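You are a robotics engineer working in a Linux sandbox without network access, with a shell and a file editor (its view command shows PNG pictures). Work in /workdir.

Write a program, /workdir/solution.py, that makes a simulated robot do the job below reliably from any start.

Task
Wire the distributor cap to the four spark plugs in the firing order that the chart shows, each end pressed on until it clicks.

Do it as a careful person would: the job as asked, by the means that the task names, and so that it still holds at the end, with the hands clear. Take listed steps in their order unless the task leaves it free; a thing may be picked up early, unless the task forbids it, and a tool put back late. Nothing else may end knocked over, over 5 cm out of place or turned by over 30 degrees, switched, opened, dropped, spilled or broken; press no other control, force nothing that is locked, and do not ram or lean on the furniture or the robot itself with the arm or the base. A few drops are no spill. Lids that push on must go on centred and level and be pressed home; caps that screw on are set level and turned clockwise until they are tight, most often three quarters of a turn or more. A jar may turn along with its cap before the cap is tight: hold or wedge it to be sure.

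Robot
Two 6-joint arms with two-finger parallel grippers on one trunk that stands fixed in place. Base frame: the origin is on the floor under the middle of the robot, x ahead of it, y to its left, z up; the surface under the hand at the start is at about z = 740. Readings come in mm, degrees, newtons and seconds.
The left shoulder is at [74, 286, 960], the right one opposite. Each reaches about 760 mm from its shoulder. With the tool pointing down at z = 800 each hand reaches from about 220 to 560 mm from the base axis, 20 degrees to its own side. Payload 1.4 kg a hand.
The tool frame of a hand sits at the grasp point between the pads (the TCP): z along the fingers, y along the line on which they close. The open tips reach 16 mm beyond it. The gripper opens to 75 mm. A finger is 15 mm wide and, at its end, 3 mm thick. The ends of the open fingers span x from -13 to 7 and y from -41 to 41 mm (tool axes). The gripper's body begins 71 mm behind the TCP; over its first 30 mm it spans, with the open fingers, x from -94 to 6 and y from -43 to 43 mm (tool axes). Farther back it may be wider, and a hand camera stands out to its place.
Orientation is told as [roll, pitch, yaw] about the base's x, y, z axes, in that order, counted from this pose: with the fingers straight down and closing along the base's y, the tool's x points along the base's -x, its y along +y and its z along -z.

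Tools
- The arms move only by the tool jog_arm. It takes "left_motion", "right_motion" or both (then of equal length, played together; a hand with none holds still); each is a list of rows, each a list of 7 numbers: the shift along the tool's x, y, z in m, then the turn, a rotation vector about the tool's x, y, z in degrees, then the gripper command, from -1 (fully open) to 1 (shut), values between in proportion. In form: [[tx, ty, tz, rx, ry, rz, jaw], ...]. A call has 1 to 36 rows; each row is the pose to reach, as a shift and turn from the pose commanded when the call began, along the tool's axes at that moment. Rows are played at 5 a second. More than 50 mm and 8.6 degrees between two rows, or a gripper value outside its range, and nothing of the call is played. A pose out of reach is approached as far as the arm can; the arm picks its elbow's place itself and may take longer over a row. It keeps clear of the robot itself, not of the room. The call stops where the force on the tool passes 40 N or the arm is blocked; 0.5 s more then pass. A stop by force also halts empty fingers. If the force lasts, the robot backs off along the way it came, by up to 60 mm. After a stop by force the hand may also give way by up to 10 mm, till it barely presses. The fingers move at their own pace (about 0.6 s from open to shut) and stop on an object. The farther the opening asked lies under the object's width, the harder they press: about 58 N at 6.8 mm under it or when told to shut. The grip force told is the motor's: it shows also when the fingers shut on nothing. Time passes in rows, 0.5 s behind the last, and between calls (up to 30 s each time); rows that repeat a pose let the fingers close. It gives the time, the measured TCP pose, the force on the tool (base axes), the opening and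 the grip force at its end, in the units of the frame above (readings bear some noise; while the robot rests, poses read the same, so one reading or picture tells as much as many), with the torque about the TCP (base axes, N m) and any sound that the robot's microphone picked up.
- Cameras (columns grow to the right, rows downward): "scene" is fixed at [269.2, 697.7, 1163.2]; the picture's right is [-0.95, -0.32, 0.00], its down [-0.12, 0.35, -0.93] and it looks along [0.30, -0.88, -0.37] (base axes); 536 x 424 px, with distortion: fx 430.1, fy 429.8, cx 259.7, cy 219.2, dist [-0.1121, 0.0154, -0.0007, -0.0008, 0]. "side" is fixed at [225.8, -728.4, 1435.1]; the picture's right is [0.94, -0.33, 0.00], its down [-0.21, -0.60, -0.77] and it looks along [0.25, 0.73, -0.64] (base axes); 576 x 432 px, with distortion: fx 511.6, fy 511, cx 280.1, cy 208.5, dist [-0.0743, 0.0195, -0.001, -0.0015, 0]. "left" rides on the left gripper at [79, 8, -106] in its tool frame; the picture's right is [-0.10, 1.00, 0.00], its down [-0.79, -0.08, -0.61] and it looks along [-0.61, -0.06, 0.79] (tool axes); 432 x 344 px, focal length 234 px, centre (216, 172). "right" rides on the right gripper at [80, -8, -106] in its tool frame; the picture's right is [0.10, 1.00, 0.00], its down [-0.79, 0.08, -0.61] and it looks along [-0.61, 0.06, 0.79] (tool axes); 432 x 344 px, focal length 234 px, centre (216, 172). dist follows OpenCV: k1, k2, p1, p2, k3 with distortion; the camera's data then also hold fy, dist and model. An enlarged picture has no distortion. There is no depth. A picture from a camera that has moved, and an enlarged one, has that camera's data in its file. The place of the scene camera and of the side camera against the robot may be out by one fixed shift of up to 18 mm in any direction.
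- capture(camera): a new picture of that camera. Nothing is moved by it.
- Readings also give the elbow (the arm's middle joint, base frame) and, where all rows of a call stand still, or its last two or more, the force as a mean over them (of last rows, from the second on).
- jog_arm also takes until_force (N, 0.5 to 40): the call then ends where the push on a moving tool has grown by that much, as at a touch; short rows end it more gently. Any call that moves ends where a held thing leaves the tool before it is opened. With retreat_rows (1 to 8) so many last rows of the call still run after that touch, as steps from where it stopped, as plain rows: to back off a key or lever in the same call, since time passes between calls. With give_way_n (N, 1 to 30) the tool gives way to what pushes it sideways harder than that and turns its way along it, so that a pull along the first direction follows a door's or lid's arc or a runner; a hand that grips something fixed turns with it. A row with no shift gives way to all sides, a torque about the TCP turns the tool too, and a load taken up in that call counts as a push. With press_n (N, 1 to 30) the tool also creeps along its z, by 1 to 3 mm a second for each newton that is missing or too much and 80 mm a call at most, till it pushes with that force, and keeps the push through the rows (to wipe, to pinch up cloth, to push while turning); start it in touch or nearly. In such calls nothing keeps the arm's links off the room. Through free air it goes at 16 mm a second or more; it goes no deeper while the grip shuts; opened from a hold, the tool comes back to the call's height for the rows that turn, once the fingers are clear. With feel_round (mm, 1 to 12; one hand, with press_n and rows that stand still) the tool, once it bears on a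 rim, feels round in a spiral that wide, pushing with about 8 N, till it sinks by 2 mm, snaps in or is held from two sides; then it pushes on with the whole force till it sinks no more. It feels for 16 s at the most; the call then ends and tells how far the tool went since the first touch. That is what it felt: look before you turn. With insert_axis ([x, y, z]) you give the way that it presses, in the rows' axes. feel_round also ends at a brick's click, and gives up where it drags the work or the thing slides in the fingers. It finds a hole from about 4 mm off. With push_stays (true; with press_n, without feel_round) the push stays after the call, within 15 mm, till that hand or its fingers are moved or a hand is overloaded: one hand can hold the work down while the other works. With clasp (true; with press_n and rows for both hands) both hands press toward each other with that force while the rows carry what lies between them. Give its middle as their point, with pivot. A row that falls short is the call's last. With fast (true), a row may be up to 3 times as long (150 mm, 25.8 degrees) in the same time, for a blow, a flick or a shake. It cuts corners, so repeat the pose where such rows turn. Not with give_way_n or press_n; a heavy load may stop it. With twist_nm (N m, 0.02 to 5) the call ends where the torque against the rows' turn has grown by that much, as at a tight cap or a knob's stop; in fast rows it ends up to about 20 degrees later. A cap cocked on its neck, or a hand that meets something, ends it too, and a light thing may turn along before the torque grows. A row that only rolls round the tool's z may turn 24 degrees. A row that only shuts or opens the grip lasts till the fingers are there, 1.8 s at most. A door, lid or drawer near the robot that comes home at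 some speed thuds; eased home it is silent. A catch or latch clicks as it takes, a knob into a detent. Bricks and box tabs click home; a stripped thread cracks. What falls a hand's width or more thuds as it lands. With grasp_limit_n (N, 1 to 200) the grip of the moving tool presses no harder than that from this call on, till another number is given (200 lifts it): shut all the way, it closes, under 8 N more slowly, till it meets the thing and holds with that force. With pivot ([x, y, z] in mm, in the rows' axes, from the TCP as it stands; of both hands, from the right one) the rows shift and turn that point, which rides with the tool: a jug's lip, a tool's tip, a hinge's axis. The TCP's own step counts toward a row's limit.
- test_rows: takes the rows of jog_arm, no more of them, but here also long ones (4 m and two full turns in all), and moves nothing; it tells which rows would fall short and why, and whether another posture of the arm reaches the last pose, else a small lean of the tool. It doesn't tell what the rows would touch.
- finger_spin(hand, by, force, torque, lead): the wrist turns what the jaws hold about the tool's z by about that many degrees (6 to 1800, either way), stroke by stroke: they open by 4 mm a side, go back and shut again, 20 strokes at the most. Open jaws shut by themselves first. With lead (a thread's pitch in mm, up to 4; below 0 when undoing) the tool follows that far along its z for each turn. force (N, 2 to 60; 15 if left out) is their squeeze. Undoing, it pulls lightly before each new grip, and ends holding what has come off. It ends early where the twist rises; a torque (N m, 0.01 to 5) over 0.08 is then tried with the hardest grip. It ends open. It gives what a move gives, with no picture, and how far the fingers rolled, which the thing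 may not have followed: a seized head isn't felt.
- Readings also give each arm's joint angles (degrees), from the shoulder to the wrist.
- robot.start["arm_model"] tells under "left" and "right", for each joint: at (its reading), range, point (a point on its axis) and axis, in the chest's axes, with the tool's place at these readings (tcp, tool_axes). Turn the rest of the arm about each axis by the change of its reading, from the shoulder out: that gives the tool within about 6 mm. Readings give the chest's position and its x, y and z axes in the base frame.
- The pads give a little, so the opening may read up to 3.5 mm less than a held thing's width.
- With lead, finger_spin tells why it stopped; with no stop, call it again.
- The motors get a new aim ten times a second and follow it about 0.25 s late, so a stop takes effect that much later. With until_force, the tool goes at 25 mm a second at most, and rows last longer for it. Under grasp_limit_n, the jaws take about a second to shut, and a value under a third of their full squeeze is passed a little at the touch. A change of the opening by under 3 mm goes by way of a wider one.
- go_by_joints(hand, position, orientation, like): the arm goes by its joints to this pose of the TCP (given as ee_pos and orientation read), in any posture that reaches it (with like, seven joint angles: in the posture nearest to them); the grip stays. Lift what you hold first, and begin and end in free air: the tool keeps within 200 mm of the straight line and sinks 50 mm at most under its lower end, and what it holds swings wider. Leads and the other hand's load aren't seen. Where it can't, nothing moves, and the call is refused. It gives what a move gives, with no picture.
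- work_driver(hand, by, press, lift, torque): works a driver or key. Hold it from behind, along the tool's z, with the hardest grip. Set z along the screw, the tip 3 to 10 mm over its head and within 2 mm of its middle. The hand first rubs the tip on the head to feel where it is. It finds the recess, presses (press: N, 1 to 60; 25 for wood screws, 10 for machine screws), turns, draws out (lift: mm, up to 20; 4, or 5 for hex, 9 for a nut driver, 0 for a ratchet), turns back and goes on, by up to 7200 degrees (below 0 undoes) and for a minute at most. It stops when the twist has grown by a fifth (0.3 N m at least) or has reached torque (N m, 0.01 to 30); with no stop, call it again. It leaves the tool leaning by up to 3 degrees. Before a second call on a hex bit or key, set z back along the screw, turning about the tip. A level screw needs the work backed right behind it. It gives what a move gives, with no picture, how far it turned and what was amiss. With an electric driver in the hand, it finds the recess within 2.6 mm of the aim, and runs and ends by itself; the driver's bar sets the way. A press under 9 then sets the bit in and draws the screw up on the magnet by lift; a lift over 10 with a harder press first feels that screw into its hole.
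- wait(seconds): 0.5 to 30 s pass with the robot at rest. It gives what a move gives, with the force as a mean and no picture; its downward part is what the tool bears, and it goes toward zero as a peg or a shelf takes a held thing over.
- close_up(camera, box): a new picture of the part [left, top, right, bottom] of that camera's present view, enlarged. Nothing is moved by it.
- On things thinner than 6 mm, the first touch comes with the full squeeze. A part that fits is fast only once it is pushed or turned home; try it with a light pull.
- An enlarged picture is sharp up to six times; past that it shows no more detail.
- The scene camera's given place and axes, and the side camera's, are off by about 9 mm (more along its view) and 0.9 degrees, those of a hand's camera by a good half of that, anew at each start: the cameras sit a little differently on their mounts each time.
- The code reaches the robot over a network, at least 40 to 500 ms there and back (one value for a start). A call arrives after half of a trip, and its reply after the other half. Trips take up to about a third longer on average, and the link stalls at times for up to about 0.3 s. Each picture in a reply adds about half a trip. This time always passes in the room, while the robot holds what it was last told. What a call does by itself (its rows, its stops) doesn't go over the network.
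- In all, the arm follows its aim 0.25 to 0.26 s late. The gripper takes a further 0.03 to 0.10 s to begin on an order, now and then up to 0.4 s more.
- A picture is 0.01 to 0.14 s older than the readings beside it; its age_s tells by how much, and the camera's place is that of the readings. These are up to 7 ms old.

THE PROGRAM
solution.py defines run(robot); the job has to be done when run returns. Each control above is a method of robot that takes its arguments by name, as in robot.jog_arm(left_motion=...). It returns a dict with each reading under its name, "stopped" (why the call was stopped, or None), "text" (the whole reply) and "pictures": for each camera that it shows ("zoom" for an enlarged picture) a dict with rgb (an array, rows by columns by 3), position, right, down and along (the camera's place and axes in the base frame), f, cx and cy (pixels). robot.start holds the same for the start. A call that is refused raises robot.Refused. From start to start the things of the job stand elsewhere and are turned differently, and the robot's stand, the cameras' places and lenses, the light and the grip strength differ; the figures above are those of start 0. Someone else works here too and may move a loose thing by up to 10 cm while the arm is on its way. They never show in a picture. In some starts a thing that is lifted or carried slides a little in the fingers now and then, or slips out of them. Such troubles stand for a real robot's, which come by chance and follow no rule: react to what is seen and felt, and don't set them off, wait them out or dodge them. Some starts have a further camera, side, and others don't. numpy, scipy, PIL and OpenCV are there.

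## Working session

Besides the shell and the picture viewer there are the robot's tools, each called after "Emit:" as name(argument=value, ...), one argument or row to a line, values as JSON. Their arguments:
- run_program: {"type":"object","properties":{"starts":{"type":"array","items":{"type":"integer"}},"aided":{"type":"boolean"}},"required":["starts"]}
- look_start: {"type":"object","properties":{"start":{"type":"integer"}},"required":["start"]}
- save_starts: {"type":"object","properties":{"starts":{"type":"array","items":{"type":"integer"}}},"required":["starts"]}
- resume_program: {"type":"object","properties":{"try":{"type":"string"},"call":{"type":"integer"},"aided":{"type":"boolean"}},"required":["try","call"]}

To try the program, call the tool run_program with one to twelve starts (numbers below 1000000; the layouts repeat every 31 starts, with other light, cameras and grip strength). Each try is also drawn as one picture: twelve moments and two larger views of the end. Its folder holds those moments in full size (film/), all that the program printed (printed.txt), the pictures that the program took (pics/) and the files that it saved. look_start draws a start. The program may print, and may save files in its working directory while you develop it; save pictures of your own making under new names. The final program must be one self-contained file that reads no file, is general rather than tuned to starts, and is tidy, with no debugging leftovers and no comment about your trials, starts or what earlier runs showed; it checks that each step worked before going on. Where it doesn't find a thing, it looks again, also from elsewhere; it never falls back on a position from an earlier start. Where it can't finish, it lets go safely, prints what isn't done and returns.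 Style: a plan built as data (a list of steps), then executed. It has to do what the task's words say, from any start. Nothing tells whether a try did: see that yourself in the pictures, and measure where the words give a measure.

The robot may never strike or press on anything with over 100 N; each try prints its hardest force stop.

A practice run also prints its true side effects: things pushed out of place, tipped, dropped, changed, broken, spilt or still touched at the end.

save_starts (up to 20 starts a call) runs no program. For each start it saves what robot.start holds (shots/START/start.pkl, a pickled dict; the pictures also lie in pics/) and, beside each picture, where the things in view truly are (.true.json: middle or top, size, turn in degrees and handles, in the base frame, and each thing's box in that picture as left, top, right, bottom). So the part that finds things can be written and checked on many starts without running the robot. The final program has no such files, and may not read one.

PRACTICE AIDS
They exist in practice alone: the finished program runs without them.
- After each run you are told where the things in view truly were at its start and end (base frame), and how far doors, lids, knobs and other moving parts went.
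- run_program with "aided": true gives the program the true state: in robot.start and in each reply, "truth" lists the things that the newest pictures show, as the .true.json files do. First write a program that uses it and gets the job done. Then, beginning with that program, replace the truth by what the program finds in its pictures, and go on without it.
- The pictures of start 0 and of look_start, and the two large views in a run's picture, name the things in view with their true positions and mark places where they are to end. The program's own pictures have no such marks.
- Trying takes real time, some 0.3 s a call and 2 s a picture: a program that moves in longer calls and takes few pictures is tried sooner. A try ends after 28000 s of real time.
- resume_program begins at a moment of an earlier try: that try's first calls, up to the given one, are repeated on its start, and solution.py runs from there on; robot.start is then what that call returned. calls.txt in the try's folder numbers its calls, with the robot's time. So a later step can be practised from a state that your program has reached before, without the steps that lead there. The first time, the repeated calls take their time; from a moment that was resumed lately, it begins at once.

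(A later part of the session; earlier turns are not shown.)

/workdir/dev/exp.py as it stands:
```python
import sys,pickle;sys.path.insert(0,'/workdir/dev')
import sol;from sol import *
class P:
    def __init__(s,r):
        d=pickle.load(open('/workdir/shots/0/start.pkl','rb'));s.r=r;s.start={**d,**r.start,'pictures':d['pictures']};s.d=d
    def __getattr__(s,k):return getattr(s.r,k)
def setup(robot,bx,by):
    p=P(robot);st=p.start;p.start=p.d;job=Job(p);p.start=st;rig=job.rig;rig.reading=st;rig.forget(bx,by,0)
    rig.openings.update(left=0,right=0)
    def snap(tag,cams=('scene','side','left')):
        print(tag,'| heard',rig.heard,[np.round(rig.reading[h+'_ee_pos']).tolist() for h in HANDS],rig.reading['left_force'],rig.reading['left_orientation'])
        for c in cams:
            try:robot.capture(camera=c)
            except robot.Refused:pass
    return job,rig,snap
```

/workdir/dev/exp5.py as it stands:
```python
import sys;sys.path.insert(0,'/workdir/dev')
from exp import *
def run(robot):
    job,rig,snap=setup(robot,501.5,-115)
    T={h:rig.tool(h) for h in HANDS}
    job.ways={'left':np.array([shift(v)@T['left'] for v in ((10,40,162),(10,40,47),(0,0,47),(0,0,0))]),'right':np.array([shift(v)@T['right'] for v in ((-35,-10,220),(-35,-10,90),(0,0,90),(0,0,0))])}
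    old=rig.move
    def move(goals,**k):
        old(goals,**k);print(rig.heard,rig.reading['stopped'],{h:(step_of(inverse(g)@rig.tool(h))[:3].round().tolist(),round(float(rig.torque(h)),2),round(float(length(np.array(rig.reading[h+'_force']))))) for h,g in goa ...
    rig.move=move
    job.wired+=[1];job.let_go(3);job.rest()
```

```bash
cd /workdir && cp solution.py dev/exp5.py; cp dev/solution_039.py solution.py; cd dev; export OMP_NUM_THREADS=1; for k in 0 1 2; do python3 fake.py $k 2>&1 | grep -E -A2 "^\[1\]|Error|Trace" | sed 's/np.int64//g;s/np.float64//g;s/array//g' | cut -c1-260; done
```

```text
[1] right orange 554 -61
  grip 0.0
   {'orange': (20), 'black': (-86)} {'left': ([25., 25., 29., 29.]), 'right': ([50.7, 28. , 35.2, 29.2])} [(([  0.,  -0., -19.]), (298.8591337985673)), (([  0.,   0., -19.]), (71.39309560432162))]
[1] right orange 451 -65
  grip 0.0
   {'orange': (70), 'black': (-86)} {'left': ([29.6, 29.6, 34.7, 34.7]), 'right': ([44.5, 18. , 24.7, 16. ])} [(([  0.,  -0., -19.]), (205.33720788748602)), (([  0.,   0., -19.]), (77.57058747466753))]
[1] right orange 495 -180
  grip 0.0
   {'orange': (52), 'black': (-86)} {'left': ([37.8, 37.8, 42.1, 42.1]), 'right': ([40.3, 18.8, 24.1, 14.8])} [(([  0.,  -0., -19.]), (243.24059210602047)), (([  0.,   0., -19.]), (76.6893951261428))]
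```

```bash
cd /workdir/dev && cp -r src src_045 && cp sol.py solution_045.py && cp sol.py ../solution.py
```

```text
(no output)
```

Emit:
run_program(
  starts=[335,334,332,322,333,323,338,366,365,313,317,315],
)

```text
start 335: the program ran to its end; ended at 683 s after 371 calls; force stops 0; side effects: none; picture: runs/045_start335/film.png
truly, at the start (base frame, mm): ignition lead middle [506.0, 142.0, 745.0]; black lead end middle [409.0, 176.0, 748.0], turned -96.0 degrees; orange lead end middle [404.0, 128.0, 749.0], turned -96.0 degrees; ignition lead middle [358.0, -32.0, 771.0]; black lead end middle [291.0, 41.0, 749.0], turned -119.0 degrees; orange lead end middle [268.0, -2.0, 749.0], turned -121.0 degrees; ignition lead middle [371.0, -264.0, 745.0]; black lead end middle [264.0, -262.0, 748.0], turned -63.0 degrees; orange lead end middle [286.0, -304.0, 749.0], turned -63.0 degrees; ignition lead middle [474.0, -372.0, 745.0]; black lead end middle [372.0, -385.0, 748.0], turned -69.0 degrees; orange lead end middle [389.0, -430.0, 749.0], turned -70.0 degrees
truly, at the end (base frame, mm): ignition lead middle [438.0, -157.0, 938.0]; black lead end middle [524.0, -92.0, 883.0], turned -175.0 degrees; orange lead end middle [367.0, -193.0, 824.0], turned -69.0 degrees; ignition lead middle [424.0, -55.0, 937.0]; black lead end middle [478.0, -137.0, 883.0], turned -161.0 degrees; orange lead end middle [367.0, -37.0, 824.0], turned 102.0 degrees; ignition lead middle [425.0, -152.0, 932.0]; black lead end middle [479.0, -92.0, 883.0], turned -117.0 degrees; orange lead end middle [367.0, -141.0, 824.0], turned -37.0 degrees; ignition lead middle [440.0, -101.0, 940.0]; black lead end middle [525.0, -138.0, 883.0], turned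 0.0 degrees; orange lead end middle [368.0, -89.0, 824.0], turned 52.0 degrees
pick_up 3: stopped in row 8 (right hand): the held thing left the tool; the commanded pose is now the measured one
pick_up 3: stopped in row 1 (right hand): the held thing left the tool; the commanded pose is now the measured one
pick_up 4: stopped in row 1 (right hand): the held thing left the tool; the commanded pose is now the measured one
All four leads are on.

start 334: the program ran to its end; ended at 553 s after 335 calls; force stops 0; side effects: none; picture: runs/045_start334/film.png
truly, at the start (base frame, mm): ignition lead middle [424.0, 272.0, 745.0]; black lead end middle [328.0, 233.0, 748.0], turned -54.0 degrees; orange lead end middle [357.0, 194.0, 749.0], turned -54.0 degrees; ignition lead middle [413.0, 55.0, 770.0]; black lead end middle [329.0, 101.0, 750.0], turned -108.0 degrees; orange lead end middle [317.0, 49.0, 749.0], turned -109.0 degrees; ignition lead middle [428.0, -313.0, 745.0]; black lead end middle [348.0, -248.0, 748.0], turned -115.0 degrees; orange lead end middle [327.0, -291.0, 749.0], turned -116.0 degrees; ignition lead middle [596.0, -286.0, 745.0]; black lead end middle [495.0, -308.0, 750.0], turned -63.0 degrees; orange lead end middle [518.0, -354.0, 749.0], turned -63.0 degrees
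truly, at the end (base frame, mm): ignition lead middle [487.0, -105.0, 940.0]; black lead end middle [574.0, -43.0, 883.0], turned -153.0 degrees; orange lead end middle [418.0, -142.0, 824.0], turned -131.0 degrees; ignition lead middle [503.0, -8.0, 904.0]; black lead end middle [529.0, -87.0, 883.0], turned -160.0 degrees; orange lead end middle [417.0, 13.0, 824.0], turned 106.0 degrees; ignition lead middle [465.0, -83.0, 945.0]; black lead end middle [528.0, -43.0, 883.0], turned -126.0 degrees; orange lead end middle [417.0, -91.0, 824.0], turned -69.0 degrees; ignition lead middle [493.0, -47.0, 939.0]; black lead end middle [575.0, -88.0, 883.0], turned -4.0 degrees; orange lead end middle [419.0, -39.0, 824.0], turned 45.0 degrees
enter 3 black: the black end is not seen between the fingers
All four leads are on.

start 332: the program ran to its end; ended at 865 s after 444 calls; force stops 0; side effects: none; picture: runs/045_start332/film.png
truly, at the start (base frame, mm): ignition lead middle [449.0, 232.0, 745.0]; black lead end middle [349.0, 255.0, 748.0], turned -89.0 degrees; orange lead end middle [350.0, 207.0, 749.0], turned -89.0 degrees; ignition lead middle [372.0, 156.0, 745.0]; black lead end middle [274.0, 126.0, 748.0], turned -59.0 degrees; orange lead end middle [299.0, 85.0, 749.0], turned -59.0 degrees; ignition lead middle [347.0, -166.0, 783.0]; black lead end middle [279.0, -98.0, 749.0], turned -95.0 degrees; orange lead end middle [275.0, -145.0, 749.0], turned -95.0 degrees; ignition lead middle [408.0, -309.0, 745.0]; black lead end middle [305.0, -319.0, 748.0], turned -71.0 degrees; orange lead end middle [321.0, -364.0, 749.0], turned -71.0 degrees
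truly, at the end (base frame, mm): ignition lead middle [443.0, -107.0, 940.0]; black lead end middle [524.0, -43.0, 883.0], turned -171.0 degrees; orange lead end middle [368.0, -143.0, 824.0], turned -108.0 degrees; ignition lead middle [442.0, -65.0, 944.0]; black lead end middle [525.0, -88.0, 883.0], turned 75.0 degrees; orange lead end middle [368.0, -39.0, 824.0], turned -113.0 degrees; ignition lead middle [392.0, -56.0, 907.0]; black lead end middle [478.0, -88.0, 883.0], turned -151.0 degrees; orange lead end middle [369.0, 13.0, 824.0], turned -65.0 degrees; ignition lead middle [419.0, -88.0, 942.0]; black lead end middle [479.0, -42.0, 883.0], turned -113.0 degrees; orange lead end middle [367.0, -91.0, 824.0], turned -40.0 degrees
pick_up 1: the arm would meet the other arm
share 1: the hanging black end was not seen
share 1: there is no room to take the hanging end
share 1: the orange end is not seen well from close by
share 1: there is no room to take the hanging end
share 1: the arm would meet the other arm
share 1: the hanging orange end was not seen
share 1: there is no room to take the hanging end
All four leads are on.

start 322: the program ran to its end; ended at 768 s after 403 calls; force stops 0; side effects: none; picture: runs/045_start322/film.png
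truly, at the start (base frame, mm): ignition lead middle [430.0, 209.0, 745.0]; black lead end middle [328.0, 222.0, 748.0], turned -84.0 degrees; orange lead end middle [333.0, 175.0, 749.0], turned -84.0 degrees; ignition lead middle [416.0, 107.0, 745.0]; black lead end middle [316.0, 95.0, 748.0], turned -70.0 degrees; orange lead end middle [323.0, 69.0, 749.0], turned -80.0 degrees; ignition lead middle [395.0, -168.0, 775.0]; black lead end middle [307.0, -130.0, 749.0], turned -67.0 degrees; orange lead end middle [325.0, -174.0, 749.0], turned -68.0 degrees; ignition lead middle [576.0, -367.0, 745.0]; black lead end middle [476.0, -341.0, 748.0], turned -91.0 degrees; orange lead end middle [476.0, -388.0, 749.0], turned -91.0 degrees
truly, at the end (base frame, mm): ignition lead middle [459.0, -55.0, 936.0]; black lead end middle [529.0, -88.0, 883.0], turned -167.0 degrees; orange lead end middle [419.0, 11.0, 824.0], turned -117.0 degrees; ignition lead middle [487.0, -109.0, 939.0]; black lead end middle [574.0, -43.0, 883.0], turned -158.0 degrees; orange lead end middle [418.0, -143.0, 824.0], turned -109.0 degrees; ignition lead middle [447.0, -32.0, 893.0]; black lead end middle [528.0, -42.0, 883.0], turned -89.0 degrees; orange lead end middle [417.0, -90.0, 824.0], turned 59.0 degrees; ignition lead middle [484.0, -52.0, 941.0]; black lead end middle [574.0, -88.0, 883.0], turned 0.0 degrees; orange lead end middle [417.0, -39.0, 825.0], turned 42.0 degrees
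share 3: the hanging black end was not seen
share 3: the hanging black end was not seen
share 3: there is no room to take the hanging end
share 3: there is no room to take the hanging end
share 3: there is no room to take the hanging end
carry 3: stopped in row 8 (left hand): the arm was blocked (arm near the other arm); the commanded pose is now the measured one
carry 3: the arm would meet the other arm
All four leads are on.

start 333: the program ran to its end; ended at 517 s after 329 calls; force stops 0; side effects: none; picture: runs/045_start333/film.png
truly, at the start (base frame, mm): ignition lead middle [434.0, 147.0, 745.0]; black lead end middle [333.0, 127.0, 748.0], turned -65.0 degrees; orange lead end middle [354.0, 84.0, 749.0], turned -66.0 degrees; ignition lead middle [377.0, -29.0, 760.0]; black lead end middle [288.0, -26.0, 749.0], turned -92.0 degrees; orange lead end middle [286.0, -74.0, 749.0], turned -91.0 degrees; ignition lead middle [349.0, -377.0, 745.0]; black lead end middle [269.0, -317.0, 748.0], turned -117.0 degrees; orange lead end middle [247.0, -359.0, 749.0], turned -118.0 degrees; ignition lead middle [516.0, -447.0, 745.0]; black lead end middle [415.0, -427.0, 748.0], turned -87.0 degrees; orange lead end middle [417.0, -475.0, 749.0], turned -88.0 degrees
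truly, at the end (base frame, mm): ignition lead middle [411.0, -148.0, 936.0]; black lead end middle [479.0, -188.0, 883.0], turned -170.0 degrees; orange lead end middle [368.0, -88.0, 824.0], turned -118.0 degrees; ignition lead middle [406.0, -152.0, 936.0]; black lead end middle [478.0, -142.0, 883.0], turned -155.0 degrees; orange lead end middle [368.0, -191.0, 824.0], turned -139.0 degrees; ignition lead middle [432.0, -154.0, 942.0]; black lead end middle [524.0, -188.0, 883.0], turned -10.0 degrees; orange lead end middle [368.0, -139.0, 824.0], turned 33.0 degrees; ignition lead middle [441.0, -211.0, 935.0]; black lead end middle [524.0, -143.0, 883.0], turned -123.0 degrees; orange lead end middle [368.0, -243.0, 824.0], turned -42.0 degrees
line_up 3 black: the black end sits badly between the fingers
All four leads are on.

start 323: the program ran to its end; ended at 493 s after 318 calls; force stops 0; side effects: none; picture: runs/045_start323/film.png
truly, at the start (base frame, mm): ignition lead middle [436.0, 295.0, 743.0]; black lead end middle [340.0, 257.0, 749.0], turned -54.0 degrees; orange lead end middle [368.0, 218.0, 749.0], turned -55.0 degrees; ignition lead middle [385.0, 63.0, 750.0]; black lead end middle [303.0, 102.0, 749.0], turned -116.0 degrees; orange lead end middle [281.0, 59.0, 749.0], turned -115.0 degrees; ignition lead middle [388.0, -277.0, 745.0]; black lead end middle [305.0, -235.0, 748.0], turned -119.0 degrees; orange lead end middle [282.0, -277.0, 749.0], turned -118.0 degrees; ignition lead middle [516.0, -322.0, 745.0]; black lead end middle [413.0, -315.0, 748.0], turned -80.0 degrees; orange lead end middle [421.0, -362.0, 749.0], turned -81.0 degrees
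truly, at the end (base frame, mm): ignition lead middle [437.0, -69.0, 944.0]; black lead end middle [524.0, -88.0, 883.0], turned -152.0 degrees; orange lead end middle [369.0, -40.0, 824.0], turned -114.0 degrees; ignition lead middle [423.0, -27.0, 938.0]; black lead end middle [478.0, -87.0, 883.0], turned 180.0 degrees; orange lead end middle [368.0, 13.0, 824.0], turned 140.0 degrees; ignition lead middle [425.0, -63.0, 940.0]; black lead end middle [478.0, -43.0, 883.0], turned -132.0 degrees; orange lead end middle [368.0, -91.0, 824.0], turned -39.0 degrees; ignition lead middle [444.0, -106.0, 938.0]; black lead end middle [524.0, -43.0, 883.0], turned -104.0 degrees; orange lead end middle [368.0, -143.0, 824.0], turned -39.0 degrees
All four leads are on.

start 338: the program ran to its end; ended at 659 s after 383 calls; force stops 0; side effects: none; picture: runs/045_start338/film.png
truly, at the start (base frame, mm): ignition lead middle [528.0, 194.0, 745.0]; black lead end middle [431.0, 228.0, 748.0], turned -96.0 degrees; orange lead end middle [427.0, 180.0, 749.0], turned -96.0 degrees; ignition lead middle [462.0, 133.0, 745.0]; black lead end middle [359.0, 137.0, 748.0], turned -79.0 degrees; orange lead end middle [369.0, 90.0, 749.0], turned -79.0 degrees; ignition lead middle [402.0, -142.0, 777.0]; black lead end middle [308.0, -155.0, 748.0], turned -67.0 degrees; orange lead end middle [326.0, -199.0, 749.0], turned -68.0 degrees; ignition lead middle [461.0, -266.0, 745.0]; black lead end middle [357.0, -267.0, 748.0], turned -75.0 degrees; orange lead end middle [373.0, -319.0, 749.0], turned -73.0 degrees
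truly, at the end (base frame, mm): ignition lead middle [457.0, -32.0, 940.0]; black lead end middle [528.0, -87.0, 883.0], turned -155.0 degrees; orange lead end middle [418.0, 12.0, 824.0], turned -117.0 degrees; ignition lead middle [477.0, -75.0, 940.0]; black lead end middle [574.0, -88.0, 883.0], turned 69.0 degrees; orange lead end middle [418.0, -40.0, 824.0], turned -114.0 degrees; ignition lead middle [478.0, -87.0, 937.0]; black lead end middle [574.0, -42.0, 883.0], turned -85.0 degrees; orange lead end middle [419.0, -142.0, 824.0], turned -69.0 degrees; ignition lead middle [468.0, -84.0, 939.0]; black lead end middle [529.0, -42.0, 883.0], turned -94.0 degrees; orange lead end middle [417.0, -91.0, 824.0], turned -71.0 degrees
share 4: the right hand does not hold the orange end
enter 4 orange: the orange end did not go home on its post
All four leads are on.

start 366: the program ran to its end; ended at 538 s after 346 calls; force stops 0; side effects: none; picture: runs/045_start366/film.png
truly, at the start (base frame, mm): ignition lead middle [506.0, 142.0, 745.0]; black lead end middle [409.0, 176.0, 748.0], turned -96.0 degrees; orange lead end middle [404.0, 128.0, 749.0], turned -96.0 degrees; ignition lead middle [358.0, -32.0, 771.0]; black lead end middle [291.0, 41.0, 749.0], turned -119.0 degrees; orange lead end middle [268.0, -2.0, 749.0], turned -121.0 degrees; ignition lead middle [371.0, -264.0, 745.0]; black lead end middle [264.0, -262.0, 748.0], turned -63.0 degrees; orange lead end middle [286.0, -304.0, 749.0], turned -63.0 degrees; ignition lead middle [474.0, -372.0, 745.0]; black lead end middle [372.0, -385.0, 748.0], turned -69.0 degrees; orange lead end middle [389.0, -430.0, 749.0], turned -70.0 degrees
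truly, at the end (base frame, mm): ignition lead middle [434.0, -112.0, 943.0]; black lead end middle [525.0, -138.0, 883.0], turned -144.0 degrees; orange lead end middle [367.0, -89.0, 824.0], turned 179.0 degrees; ignition lead middle [425.0, -55.0, 937.0]; black lead end middle [478.0, -137.0, 883.0], turned -155.0 degrees; orange lead end middle [367.0, -37.0, 824.0], turned 111.0 degrees; ignition lead middle [428.0, -157.0, 928.0]; black lead end middle [479.0, -92.0, 883.0], turned -85.0 degrees; orange lead end middle [367.0, -141.0, 824.0], turned -38.0 degrees; ignition lead middle [442.0, -152.0, 939.0]; black lead end middle [524.0, -92.0, 883.0], turned -104.0 degrees; orange lead end middle [368.0, -192.0, 824.0], turned -39.0 degrees
pick_up 2: stopped in row 9 (left hand): the held thing left the tool; the commanded pose is now the measured one
line_up 2 orange: the orange end sits badly between the fingers
All four leads are on.

start 365: the program ran to its end; ended at 488 s after 305 calls; force stops 0; side effects: none; picture: runs/045_start365/film.png
truly, at the start (base frame, mm): ignition lead middle [424.0, 272.0, 745.0]; black lead end middle [328.0, 233.0, 748.0], turned -54.0 degrees; orange lead end middle [357.0, 194.0, 749.0], turned -54.0 degrees; ignition lead middle [413.0, 55.0, 770.0]; black lead end middle [329.0, 101.0, 750.0], turned -108.0 degrees; orange lead end middle [317.0, 49.0, 749.0], turned -109.0 degrees; ignition lead middle [428.0, -313.0, 745.0]; black lead end middle [348.0, -248.0, 748.0], turned -115.0 degrees; orange lead end middle [327.0, -291.0, 749.0], turned -116.0 degrees; ignition lead middle [596.0, -286.0, 745.0]; black lead end middle [495.0, -308.0, 750.0], turned -63.0 degrees; orange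 lead end middle [518.0, -354.0, 749.0], turned -63.0 degrees
truly, at the end (base frame, mm): ignition lead middle [488.0, -109.0, 939.0]; black lead end middle [574.0, -43.0, 883.0], turned -153.0 degrees; orange lead end middle [418.0, -143.0, 824.0], turned -114.0 degrees; ignition lead middle [507.0, -8.0, 901.0]; black lead end middle [528.0, -87.0, 883.0], turned -162.0 degrees; orange lead end middle [417.0, 13.0, 824.0], turned 98.0 degrees; ignition lead middle [462.0, -81.0, 945.0]; black lead end middle [528.0, -42.0, 883.0], turned -107.0 degrees; orange lead end middle [417.0, -91.0, 824.0], turned -68.0 degrees; ignition lead middle [492.0, -50.0, 938.0]; black lead end middle [575.0, -88.0, 883.0], turned -7.0 degrees; orange lead end middle [419.0, -40.0, 824.0], turned 30.0 degrees
All four leads are on.

start 313: the program ran to its end; ended at 415 s after 279 calls; force stops 0; side effects: none; picture: runs/045_start313/film.png
truly, at the start (base frame, mm): ignition lead middle [323.0, 126.0, 745.0]; black lead end middle [249.0, 198.0, 748.0], turned -120.0 degrees; orange lead end middle [225.0, 156.0, 749.0], turned -121.0 degrees; ignition lead middle [506.0, 170.0, 745.0]; black lead end middle [404.0, 165.0, 748.0], turned -73.0 degrees; orange lead end middle [418.0, 119.0, 749.0], turned -73.0 degrees; ignition lead middle [320.0, -278.0, 745.0]; black lead end middle [227.0, -231.0, 748.0], turned -103.0 degrees; orange lead end middle [217.0, -278.0, 749.0], turned -103.0 degrees; ignition lead middle [328.0, -371.0, 745.0]; black lead end middle [230.0, -339.0, 748.0], turned -94.0 degrees; orange lead end middle [227.0, -387.0, 749.0], turned -95.0 degrees
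truly, at the end (base frame, mm): ignition lead middle [356.0, -34.0, 942.0]; black lead end middle [429.0, -88.0, 883.0], turned 173.0 degrees; orange lead end middle [319.0, 12.0, 824.0], turned -157.0 degrees; ignition lead middle [395.0, -118.0, 934.0]; black lead end middle [474.0, -43.0, 883.0], turned -174.0 degrees; orange lead end middle [318.0, -143.0, 824.0], turned -70.0 degrees; ignition lead middle [369.0, -80.0, 941.0]; black lead end middle [429.0, -42.0, 883.0], turned -105.0 degrees; orange lead end middle [317.0, -91.0, 824.0], turned -22.0 degrees; ignition lead middle [385.0, -63.0, 941.0]; black lead end middle [474.0, -88.0, 883.0], turned -2.0 degrees; orange lead end middle [319.0, -40.0, 824.0], turned 17.0 degrees
pick_up 2: the black end is no longer where it was seen
All four leads are on.

start 317: the program ran to its end; ended at 591 s after 328 calls; force stops 0; side effects: none; picture: runs/045_start317/film.png
truly, at the start (base frame, mm): ignition lead middle [333.0, 204.0, 745.0]; black lead end middle [237.0, 243.0, 748.0], turned -99.0 degrees; orange lead end middle [230.0, 196.0, 749.0], turned -99.0 degrees; ignition lead middle [433.0, 100.0, 745.0]; black lead end middle [342.0, 137.0, 748.0], turned -104.0 degrees; orange lead end middle [333.0, 119.0, 749.0], turned -117.0 degrees; ignition lead middle [437.0, -304.0, 751.0]; black lead end middle [404.0, -201.0, 755.0], turned -146.0 degrees; orange lead end middle [332.0, -267.0, 749.0], turned -124.0 degrees; ignition lead middle [428.0, -321.0, 747.0]; black lead end middle [326.0, -308.0, 753.0], turned -82.0 degrees; orange lead end middle [334.0, -370.0, 749.0], turned -76.0 degrees
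truly, at the end (base frame, mm): ignition lead middle [384.0, -71.0, 943.0]; black lead end middle [475.0, -88.0, 883.0], turned 130.0 degrees; orange lead end middle [318.0, -39.0, 824.0], turned -141.0 degrees; ignition lead middle [359.0, -35.0, 943.0]; black lead end middle [429.0, -88.0, 883.0], turned 71.0 degrees; orange lead end middle [319.0, 13.0, 824.0], turned -164.0 degrees; ignition lead middle [396.0, -107.0, 936.0]; black lead end middle [474.0, -42.0, 883.0], turned -116.0 degrees; orange lead end middle [318.0, -142.0, 824.0], turned -20.0 degrees; ignition lead middle [370.0, -87.0, 940.0]; black lead end middle [429.0, -42.0, 883.0], turned -112.0 degrees; orange lead end middle [317.0, -91.0, 824.0], turned -20.0 degrees
share 2: the hanging black end was not seen
share 2: the arm would meet the robot's body
All four leads are on.

start 315: the program ran to its end; ended at 478 s after 286 calls; force stops 0; side effects: none; picture: runs/045_start315/film.png
truly, at the start (base frame, mm): ignition lead middle [345.0, 96.0, 745.0]; black lead end middle [250.0, 137.0, 748.0], turned -100.0 degrees; orange lead end middle [242.0, 90.0, 749.0], turned -100.0 degrees; ignition lead middle [479.0, 12.0, 745.0]; black lead end middle [380.0, 40.0, 748.0], turned -92.0 degrees; orange lead end middle [379.0, -8.0, 749.0], turned -92.0 degrees; ignition lead middle [355.0, -304.0, 751.0]; black lead end middle [266.0, -248.0, 749.0], turned -102.0 degrees; orange lead end middle [257.0, -295.0, 749.0], turned -102.0 degrees; ignition lead middle [390.0, -497.0, 745.0]; black lead end middle [325.0, -416.0, 748.0], turned -128.0 degrees; orange lead end middle [296.0, -454.0, 749.0], turned -128.0 degrees
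truly, at the end (base frame, mm): ignition lead middle [435.0, -169.0, 942.0]; black lead end middle [525.0, -188.0, 883.0], turned -157.0 degrees; orange lead end middle [368.0, -140.0, 824.0], turned -118.0 degrees; ignition lead middle [413.0, -184.0, 945.0]; black lead end middle [479.0, -142.0, 883.0], turned -169.0 degrees; orange lead end middle [368.0, -191.0, 824.0], turned -97.0 degrees; ignition lead middle [443.0, -212.0, 934.0]; black lead end middle [524.0, -143.0, 883.0], turned -96.0 degrees; orange lead end middle [368.0, -243.0, 824.0], turned -41.0 degrees; ignition lead middle [400.0, -134.0, 939.0]; black lead end middle [479.0, -188.0, 883.0], turned -24.0 degrees; orange lead end middle [367.0, -87.0, 824.0], turned 163.0 degrees
All four leads are on.
```

```bash
cd /workdir && cmp solution.py dev/solution_045.py && echo same && wc solution.py && ls dev | head -80 && ls -d tries/* 2>/dev/null | tail -5; ls
```

```text
same
 1770 11959 95075 solution.py
__pycache__
arch.py
ba0.py
bias.py
bm.py
boards.pkl
body.pkl
build.py
cache
cal.pkl
calls.py
core.py
dbg.py
dm.py
ed.py
ex.py
exp.py
exp010.py
exp013.py
exp014.py
exp1.py
exp2.py
exp3.py
exp4.py
exp5.py
fake.py
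fuzz.py
hang.pkl
harness.py
lib.py
mont.py
n.sh
par.json
pr.py
raw.py
refine.py
sheet.py
show.py
snap.py
sol.py
sol_033.py
sol_old.py
solution_026.py
solution_036.py
solution_039.py
solution_045.py
solution_debug.py
solution_faults.py
solution_final_036.py
src
src_017
src_020
src_021
src_022
src_023
src_024
src_025
src_027
src_029
src_032
src_034
src_036
src_039
src_045
src_old
st.py
surv.pkl
t1.py
t10.py
t11.py
t12.py
t13.py
t14.py
t15.py
t16.py
t17.py
t18.py
t19.py
t2.py
t20.py
dev
pics
runs
shots
solution.py
start0
view
```

Emit:
run_program(
  starts=[341,342,343,345,347,349,350,351,352,355,356,357],
)

```text
start 341: the program ran to its end; ended at 513 s after 270 calls; force stops 0; side effects: none; picture: runs/046_start341/film.png
truly, at the start (base frame, mm): ignition lead middle [409.0, 230.0, 745.0]; black lead end middle [307.0, 215.0, 748.0], turned -68.0 degrees; orange lead end middle [325.0, 170.0, 749.0], turned -68.0 degrees; ignition lead middle [391.0, 90.0, 745.0]; black lead end middle [289.0, 99.0, 748.0], turned -83.0 degrees; orange lead end middle [295.0, 51.0, 749.0], turned -83.0 degrees; ignition lead middle [431.0, -266.0, 745.0]; black lead end middle [348.0, -205.0, 748.0], turned -113.0 degrees; orange lead end middle [330.0, -249.0, 749.0], turned -113.0 degrees; ignition lead middle [594.0, -353.0, 745.0]; black lead end middle [491.0, -350.0, 748.0], turned -78.0 degrees; orange lead end middle [502.0, -397.0, 749.0], turned -78.0 degrees
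truly, at the end (base frame, mm): ignition lead middle [456.0, -34.0, 942.0]; black lead end middle [528.0, -87.0, 883.0], turned -175.0 degrees; orange lead end middle [418.0, 13.0, 824.0], turned -117.0 degrees; ignition lead middle [487.0, -107.0, 939.0]; black lead end middle [574.0, -43.0, 883.0], turned -159.0 degrees; orange lead end middle [417.0, -143.0, 824.0], turned -133.0 degrees; ignition lead middle [463.0, -80.0, 944.0]; black lead end middle [529.0, -42.0, 883.0], turned -120.0 degrees; orange lead end middle [417.0, -91.0, 824.0], turned -71.0 degrees; ignition lead middle [486.0, -60.0, 942.0]; black lead end middle [574.0, -88.0, 883.0], turned -2.0 degrees; orange lead end middle [418.0, -39.0, 824.0], turned 42.0 degrees
All four leads are on.

start 342: the program ran to its end; ended at 424 s after 266 calls; force stops 0; side effects: none; picture: runs/046_start342/film.png
truly, at the start (base frame, mm): ignition lead middle [536.0, 225.0, 745.0]; black lead end middle [433.0, 232.0, 748.0], turned -80.0 degrees; orange lead end middle [442.0, 185.0, 749.0], turned -80.0 degrees; ignition lead middle [353.0, 98.0, 745.0]; black lead end middle [251.0, 87.0, 748.0], turned -73.0 degrees; orange lead end middle [266.0, 41.0, 749.0], turned -73.0 degrees; ignition lead middle [369.0, -231.0, 745.0]; black lead end middle [270.0, -201.0, 748.0], turned -93.0 degrees; orange lead end middle [268.0, -249.0, 749.0], turned -93.0 degrees; ignition lead middle [428.0, -385.0, 745.0]; black lead end middle [357.0, -310.0, 748.0], turned -123.0 degrees; orange lead end middle [331.0, -351.0, 749.0], turned -123.0 degrees
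truly, at the end (base frame, mm): ignition lead middle [405.0, -40.0, 941.0]; black lead end middle [478.0, -88.0, 883.0], turned -167.0 degrees; orange lead end middle [368.0, 12.0, 824.0], turned -126.0 degrees; ignition lead middle [439.0, -108.0, 938.0]; black lead end middle [524.0, -42.0, 883.0], turned -172.0 degrees; orange lead end middle [367.0, -143.0, 824.0], turned -113.0 degrees; ignition lead middle [418.0, -83.0, 942.0]; black lead end middle [479.0, -42.0, 883.0], turned -98.0 degrees; orange lead end middle [367.0, -91.0, 824.0], turned -41.0 degrees; ignition lead middle [433.0, -66.0, 943.0]; black lead end middle [524.0, -88.0, 883.0], turned 0.0 degrees; orange lead end middle [368.0, -39.0, 824.0], turned 164.0 degrees
All four leads are on.

start 343: the program ran to its end; ended at 588 s after 279 calls; force stops 0; side effects: none; picture: runs/046_start343/film.png
truly, at the start (base frame, mm): ignition lead middle [539.0, 211.0, 745.0]; black lead end middle [437.0, 223.0, 748.0], turned -83.0 degrees; orange lead end middle [443.0, 175.0, 749.0], turned -83.0 degrees; ignition lead middle [531.0, 113.0, 745.0]; black lead end middle [430.0, 136.0, 748.0], turned -89.0 degrees; orange lead end middle [432.0, 88.0, 749.0], turned -89.0 degrees; ignition lead middle [407.0, -212.0, 747.0]; black lead end middle [316.0, -157.0, 748.0], turned -95.0 degrees; orange lead end middle [313.0, -204.0, 749.0], turned -95.0 degrees; ignition lead middle [413.0, -305.0, 745.0]; black lead end middle [310.0, -317.0, 748.0], turned -70.0 degrees; orange lead end middle [327.0, -362.0, 749.0], turned -70.0 degrees
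truly, at the end (base frame, mm): ignition lead middle [491.0, -73.0, 942.0]; black lead end middle [574.0, -88.0, 883.0], turned 73.0 degrees; orange lead end middle [419.0, -40.0, 824.0], turned -110.0 degrees; ignition lead middle [452.0, -41.0, 941.0]; black lead end middle [529.0, -88.0, 883.0], turned 53.0 degrees; orange lead end middle [417.0, 13.0, 824.0], turned -117.0 degrees; ignition lead middle [494.0, -118.0, 931.0]; black lead end middle [574.0, -43.0, 883.0], turned -106.0 degrees; orange lead end middle [418.0, -143.0, 824.0], turned -63.0 degrees; ignition lead middle [471.0, -93.0, 941.0]; black lead end middle [529.0, -42.0, 883.0], turned -114.0 degrees; orange lead end middle [417.0, -91.0, 824.0], turned -69.0 degrees
All four leads are on.

start 345: the program ran to its end; ended at 530 s after 279 calls; force stops 0; side effects: none; picture: runs/046_start345/film.png
truly, at the start (base frame, mm): ignition lead middle [516.0, 271.0, 745.0]; black lead end middle [414.0, 260.0, 748.0], turned -70.0 degrees; orange lead end middle [430.0, 215.0, 749.0], turned -71.0 degrees; ignition lead middle [440.0, 95.0, 745.0]; black lead end middle [357.0, 146.0, 748.0], turned -119.0 degrees; orange lead end middle [335.0, 104.0, 749.0], turned -119.0 degrees; ignition lead middle [523.0, -256.0, 745.0]; black lead end middle [423.0, -232.0, 748.0], turned -90.0 degrees; orange lead end middle [423.0, -280.0, 749.0], turned -90.0 degrees; ignition lead middle [441.0, -362.0, 745.0]; black lead end middle [339.0, -343.0, 748.0], turned -87.0 degrees; orange lead end middle [342.0, -391.0, 749.0], turned -87.0 degrees
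truly, at the end (base frame, mm): ignition lead middle [455.0, -35.0, 940.0]; black lead end middle [528.0, -87.0, 883.0], turned -159.0 degrees; orange lead end middle [418.0, 12.0, 824.0], turned -117.0 degrees; ignition lead middle [491.0, -112.0, 937.0]; black lead end middle [574.0, -43.0, 883.0], turned -164.0 degrees; orange lead end middle [417.0, -143.0, 824.0], turned -129.0 degrees; ignition lead middle [461.0, -78.0, 944.0]; black lead end middle [529.0, -42.0, 883.0], turned -104.0 degrees; orange lead end middle [417.0, -91.0, 824.0], turned -70.0 degrees; ignition lead middle [486.0, -60.0, 941.0]; black lead end middle [574.0, -88.0, 883.0], turned -9.0 degrees; orange lead end middle [418.0, -39.0, 824.0], turned 43.0 degrees
All four leads are on.

start 347: the program ran to its end; ended at 624 s after 322 calls; force stops 0; side effects: none; picture: runs/046_start347/film.png
truly, at the start (base frame, mm): ignition lead middle [545.0, 181.0, 745.0]; black lead end middle [444.0, 160.0, 748.0], turned -64.0 degrees; orange lead end middle [465.0, 117.0, 749.0], turned -65.0 degrees; ignition lead middle [359.0, -12.0, 745.0]; black lead end middle [273.0, 27.0, 748.0], turned -114.0 degrees; orange lead end middle [253.0, -17.0, 749.0], turned -114.0 degrees; ignition lead middle [526.0, -379.0, 745.0]; black lead end middle [433.0, -343.0, 748.0], turned -99.0 degrees; orange lead end middle [427.0, -367.0, 749.0], turned -110.0 degrees; ignition lead middle [370.0, -432.0, 745.0]; black lead end middle [266.0, -436.0, 749.0], turned -75.0 degrees; orange lead end middle [281.0, -482.0, 749.0], turned -75.0 degrees
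truly, at the end (base frame, mm): ignition lead middle [441.0, -213.0, 937.0]; black lead end middle [524.0, -143.0, 883.0], turned -165.0 degrees; orange lead end middle [368.0, -242.0, 824.0], turned -111.0 degrees; ignition lead middle [417.0, -124.0, 944.0]; black lead end middle [478.0, -187.0, 883.0], turned -168.0 degrees; orange lead end middle [368.0, -87.0, 824.0], turned 145.0 degrees; ignition lead middle [420.0, -185.0, 942.0]; black lead end middle [479.0, -142.0, 883.0], turned -121.0 degrees; orange lead end middle [367.0, -191.0, 824.0], turned -42.0 degrees; ignition lead middle [438.0, -159.0, 942.0]; black lead end middle [524.0, -188.0, 883.0], turned -5.0 degrees; orange lead end middle [369.0, -140.0, 824.0], turned 43.0 degrees
line_up 1 orange: the orange end sits badly between the fingers
share 1: the hanging orange end was not seen
pick_up 4: joint 4 at its end (1 is at the shoulder)
All four leads are on.

start 349: the program ran to its end; ended at 552 s after 326 calls; force stops 0; side effects: none; picture: runs/046_start349/film.png
truly, at the start (base frame, mm): ignition lead middle [480.0, 133.0, 745.0]; black lead end middle [384.0, 169.0, 748.0], turned -97.0 degrees; orange lead end middle [378.0, 121.0, 749.0], turned -97.0 degrees; ignition lead middle [420.0, -35.0, 751.0]; black lead end middle [322.0, -15.0, 749.0], turned -94.0 degrees; orange lead end middle [319.0, -63.0, 749.0], turned -93.0 degrees; ignition lead middle [562.0, -389.0, 745.0]; black lead end middle [473.0, -336.0, 748.0], turned -107.0 degrees; orange lead end middle [460.0, -382.0, 749.0], turned -107.0 degrees; ignition lead middle [439.0, -331.0, 753.0]; black lead end middle [342.0, -358.0, 749.0], turned -62.0 degrees; orange lead end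 middle [364.0, -400.0, 749.0], turned -62.0 degrees
truly, at the end (base frame, mm): ignition lead middle [479.0, -167.0, 943.0]; black lead end middle [574.0, -188.0, 883.0], turned 63.0 degrees; orange lead end middle [418.0, -139.0, 824.0], turned -113.0 degrees; ignition lead middle [462.0, -124.0, 943.0]; black lead end middle [528.0, -187.0, 883.0], turned 167.0 degrees; orange lead end middle [417.0, -87.0, 824.0], turned 165.0 degrees; ignition lead middle [489.0, -203.0, 938.0]; black lead end middle [574.0, -143.0, 883.0], turned -73.0 degrees; orange lead end middle [419.0, -243.0, 824.0], turned -62.0 degrees; ignition lead middle [465.0, -176.0, 942.0]; black lead end middle [529.0, -142.0, 883.0], turned -98.0 degrees; orange lead end middle [417.0, -191.0, 824.0], turned -62.0 degrees
line_up 4 orange: the orange end sits badly between the fingers
All four leads are on.

start 350: the program ran to its end; ended at 423 s after 273 calls; force stops 0; side effects: none; picture: runs/046_start350/film.png
truly, at the start (base frame, mm): ignition lead middle [358.0, 189.0, 745.0]; black lead end middle [282.0, 249.0, 748.0], turned -125.0 degrees; orange lead end middle [255.0, 209.0, 749.0], turned -125.0 degrees; ignition lead middle [488.0, 109.0, 745.0]; black lead end middle [390.0, 142.0, 748.0], turned -95.0 degrees; orange lead end middle [386.0, 94.0, 749.0], turned -95.0 degrees; ignition lead middle [448.0, -232.0, 745.0]; black lead end middle [345.0, -235.0, 748.0], turned -75.0 degrees; orange lead end middle [359.0, -280.0, 749.0], turned -75.0 degrees; ignition lead middle [396.0, -302.0, 745.0]; black lead end middle [291.0, -319.0, 748.0], turned -58.0 degrees; orange lead end middle [317.0, -357.0, 749.0], turned -58.0 degrees
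truly, at the end (base frame, mm): ignition lead middle [364.0, -35.0, 944.0]; black lead end middle [428.0, -88.0, 883.0], turned -174.0 degrees; orange lead end middle [318.0, 12.0, 824.0], turned -152.0 degrees; ignition lead middle [383.0, -69.0, 942.0]; black lead end middle [475.0, -88.0, 883.0], turned -149.0 degrees; orange lead end middle [317.0, -40.0, 824.0], turned -138.0 degrees; ignition lead middle [392.0, -102.0, 938.0]; black lead end middle [474.0, -42.0, 883.0], turned -101.0 degrees; orange lead end middle [318.0, -143.0, 824.0], turned -20.0 degrees; ignition lead middle [380.0, -103.0, 931.0]; black lead end middle [429.0, -42.0, 883.0], turned -97.0 degrees; orange lead end middle [318.0, -91.0, 824.0], turned -22.0 degrees
All four leads are on.

start 351: the program ran to its end; ended at 565 s after 325 calls; force stops 0; side effects: none; picture: runs/046_start351/film.png
truly, at the start (base frame, mm): ignition lead middle [555.0, 240.0, 745.0]; black lead end middle [455.0, 267.0, 748.0], turned -92.0 degrees; orange lead end middle [454.0, 219.0, 749.0], turned -92.0 degrees; ignition lead middle [484.0, 173.0, 745.0]; black lead end middle [381.0, 148.0, 748.0], turned -56.0 degrees; orange lead end middle [408.0, 108.0, 749.0], turned -57.0 degrees; ignition lead middle [390.0, -203.0, 751.0]; black lead end middle [319.0, -124.0, 749.0], turned -115.0 degrees; orange lead end middle [299.0, -169.0, 749.0], turned -115.0 degrees; ignition lead middle [547.0, -346.0, 745.0]; black lead end middle [449.0, -315.0, 748.0], turned -94.0 degrees; orange lead end middle [446.0, -363.0, 749.0], turned -94.0 degrees
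truly, at the end (base frame, mm): ignition lead middle [482.0, -54.0, 943.0]; black lead end middle [574.0, -88.0, 883.0], turned -168.0 degrees; orange lead end middle [417.0, -38.0, 824.0], turned 125.0 degrees; ignition lead middle [453.0, -58.0, 930.0]; black lead end middle [529.0, -88.0, 883.0], turned 54.0 degrees; orange lead end middle [419.0, 12.0, 824.0], turned -118.0 degrees; ignition lead middle [459.0, -89.0, 939.0]; black lead end middle [529.0, -42.0, 883.0], turned -107.0 degrees; orange lead end middle [418.0, -91.0, 824.0], turned -69.0 degrees; ignition lead middle [488.0, -103.0, 939.0]; black lead end middle [574.0, -43.0, 883.0], turned -108.0 degrees; orange lead end middle [418.0, -143.0, 824.0], turned -81.0 degrees
enter 2 orange: the orange end sits badly between the fingers
All four leads are on.

start 352: the program ran to its end; ended at 589 s after 358 calls; force stops 0; side effects: none; picture: runs/046_start352/film.png
truly, at the start (base frame, mm): ignition lead middle [298.0, 167.0, 745.0]; black lead end middle [209.0, 218.0, 748.0], turned -106.0 degrees; orange lead end middle [195.0, 172.0, 749.0], turned -107.0 degrees; ignition lead middle [416.0, 100.0, 746.0]; black lead end middle [332.0, 153.0, 749.0], turned -114.0 degrees; orange lead end middle [312.0, 109.0, 749.0], turned -115.0 degrees; ignition lead middle [348.0, -234.0, 745.0]; black lead end middle [244.0, -225.0, 749.0], turned -82.0 degrees; orange lead end middle [254.0, -272.0, 749.0], turned -82.0 degrees; ignition lead middle [446.0, -379.0, 745.0]; black lead end middle [372.0, -307.0, 748.0], turned -121.0 degrees; orange lead end middle [348.0, -348.0, 749.0], turned -121.0 degrees
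truly, at the end (base frame, mm): ignition lead middle [358.0, -34.0, 943.0]; black lead end middle [429.0, -88.0, 883.0], turned 26.0 degrees; orange lead end middle [319.0, 13.0, 824.0], turned -160.0 degrees; ignition lead middle [388.0, -65.0, 943.0]; black lead end middle [474.0, -88.0, 883.0], turned -148.0 degrees; orange lead end middle [318.0, -40.0, 824.0], turned -139.0 degrees; ignition lead middle [397.0, -106.0, 937.0]; black lead end middle [474.0, -42.0, 883.0], turned -106.0 degrees; orange lead end middle [318.0, -143.0, 824.0], turned -20.0 degrees; ignition lead middle [367.0, -84.0, 943.0]; black lead end middle [429.0, -42.0, 883.0], turned -121.0 degrees; orange lead end middle [317.0, -91.0, 824.0], turned -40.0 degrees
share 1: the hanging black end was not seen
press 3 orange: the orange end did not go home on its post
All four leads are on.

start 355: the program ran to its end; ended at 544 s after 322 calls; force stops 0; side effects: none; picture: runs/046_start355/film.png
truly, at the start (base frame, mm): ignition lead middle [371.0, 102.0, 745.0]; black lead end middle [269.0, 114.0, 748.0], turned -83.0 degrees; orange lead end middle [274.0, 66.0, 749.0], turned -83.0 degrees; ignition lead middle [456.0, 101.0, 747.0]; black lead end middle [365.0, 154.0, 748.0], turned -106.0 degrees; orange lead end middle [352.0, 94.0, 750.0], turned -100.0 degrees; ignition lead middle [444.0, -266.0, 745.0]; black lead end middle [351.0, -221.0, 748.0], turned -102.0 degrees; orange lead end middle [341.0, -268.0, 749.0], turned -103.0 degrees; ignition lead middle [559.0, -305.0, 745.0]; black lead end middle [461.0, -335.0, 748.0], turned -59.0 degrees; orange lead end middle [486.0, -376.0, 749.0], turned -60.0 degrees
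truly, at the end (base frame, mm): ignition lead middle [442.0, -108.0, 939.0]; black lead end middle [524.0, -42.0, 883.0], turned -169.0 degrees; orange lead end middle [368.0, -143.0, 824.0], turned -94.0 degrees; ignition lead middle [436.0, -64.0, 944.0]; black lead end middle [525.0, -88.0, 883.0], turned -152.0 degrees; orange lead end middle [368.0, -39.0, 824.0], turned 168.0 degrees; ignition lead middle [418.0, -83.0, 943.0]; black lead end middle [479.0, -42.0, 883.0], turned -112.0 degrees; orange lead end middle [368.0, -91.0, 824.0], turned -38.0 degrees; ignition lead middle [402.0, -31.0, 940.0]; black lead end middle [479.0, -88.0, 883.0], turned -17.0 degrees; orange lead end middle [367.0, 13.0, 824.0], turned 156.0 degrees
pick_up 1: stopped in row 5 (right hand): the held thing left the tool; the commanded pose is now the measured one
line_up 2 orange: the orange end sits badly between the fingers
All four leads are on.

start 356: the program ran to its end; ended at 496 s after 282 calls; force stops 0; side effects: none; picture: runs/046_start356/film.png
truly, at the start (base frame, mm): ignition lead middle [346.0, 182.0, 753.0]; black lead end middle [275.0, 255.0, 749.0], turned -121.0 degrees; orange lead end middle [250.0, 214.0, 749.0], turned -122.0 degrees; ignition lead middle [451.0, 192.0, 745.0]; black lead end middle [355.0, 154.0, 748.0], turned -55.0 degrees; orange lead end middle [383.0, 115.0, 749.0], turned -55.0 degrees; ignition lead middle [301.0, -205.0, 748.0]; black lead end middle [201.0, -169.0, 748.0], turned -81.0 degrees; orange lead end middle [210.0, -216.0, 749.0], turned -80.0 degrees; ignition lead middle [357.0, -407.0, 745.0]; black lead end middle [279.0, -340.0, 749.0], turned -117.0 degrees; orange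 lead end middle [257.0, -384.0, 749.0], turned -117.0 degrees
truly, at the end (base frame, mm): ignition lead middle [357.0, -27.0, 943.0]; black lead end middle [429.0, -87.0, 883.0], turned 60.0 degrees; orange lead end middle [319.0, 13.0, 824.0], turned -164.0 degrees; ignition lead middle [357.0, -78.0, 944.0]; black lead end middle [429.0, -42.0, 883.0], turned -176.0 degrees; orange lead end middle [317.0, -91.0, 824.0], turned -87.0 degrees; ignition lead middle [401.0, -121.0, 925.0]; black lead end middle [475.0, -42.0, 883.0], turned -97.0 degrees; orange lead end middle [318.0, -143.0, 824.0], turned -21.0 degrees; ignition lead middle [381.0, -64.0, 940.0]; black lead end middle [474.0, -88.0, 883.0], turned -1.0 degrees; orange lead end middle [318.0, -40.0, 824.0], turned 17.0 degrees
All four leads are on.

start 357: the program ran to its end; ended at 546 s after 332 calls; force stops 0; side effects: none; picture: runs/046_start357/film.png
truly, at the start (base frame, mm): ignition lead middle [339.0, 121.0, 756.0]; black lead end middle [242.0, 151.0, 748.0], turned -92.0 degrees; orange lead end middle [240.0, 103.0, 749.0], turned -94.0 degrees; ignition lead middle [428.0, 97.0, 745.0]; black lead end middle [349.0, 152.0, 748.0], turned -122.0 degrees; orange lead end middle [324.0, 111.0, 749.0], turned -122.0 degrees; ignition lead middle [361.0, -210.0, 754.0]; black lead end middle [283.0, -140.0, 749.0], turned -106.0 degrees; orange lead end middle [271.0, -186.0, 749.0], turned -105.0 degrees; ignition lead middle [519.0, -304.0, 745.0]; black lead end middle [417.0, -294.0, 748.0], turned -82.0 degrees; orange lead end middle [424.0, -342.0, 749.0], turned -82.0 degrees
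truly, at the end (base frame, mm): ignition lead middle [407.0, -36.0, 944.0]; black lead end middle [478.0, -87.0, 883.0], turned 66.0 degrees; orange lead end middle [368.0, 12.0, 824.0], turned -133.0 degrees; ignition lead middle [439.0, -64.0, 943.0]; black lead end middle [524.0, -88.0, 883.0], turned -142.0 degrees; orange lead end middle [368.0, -39.0, 824.0], turned -180.0 degrees; ignition lead middle [441.0, -115.0, 930.0]; black lead end middle [525.0, -42.0, 883.0], turned -98.0 degrees; orange lead end middle [368.0, -142.0, 824.0], turned -53.0 degrees; ignition lead middle [419.0, -82.0, 944.0]; black lead end middle [479.0, -42.0, 883.0], turned -109.0 degrees; orange lead end middle [368.0, -91.0, 824.0], turned -58.0 degrees
line_up 2 orange: the orange end sits badly between the fingers
All four leads are on.
```

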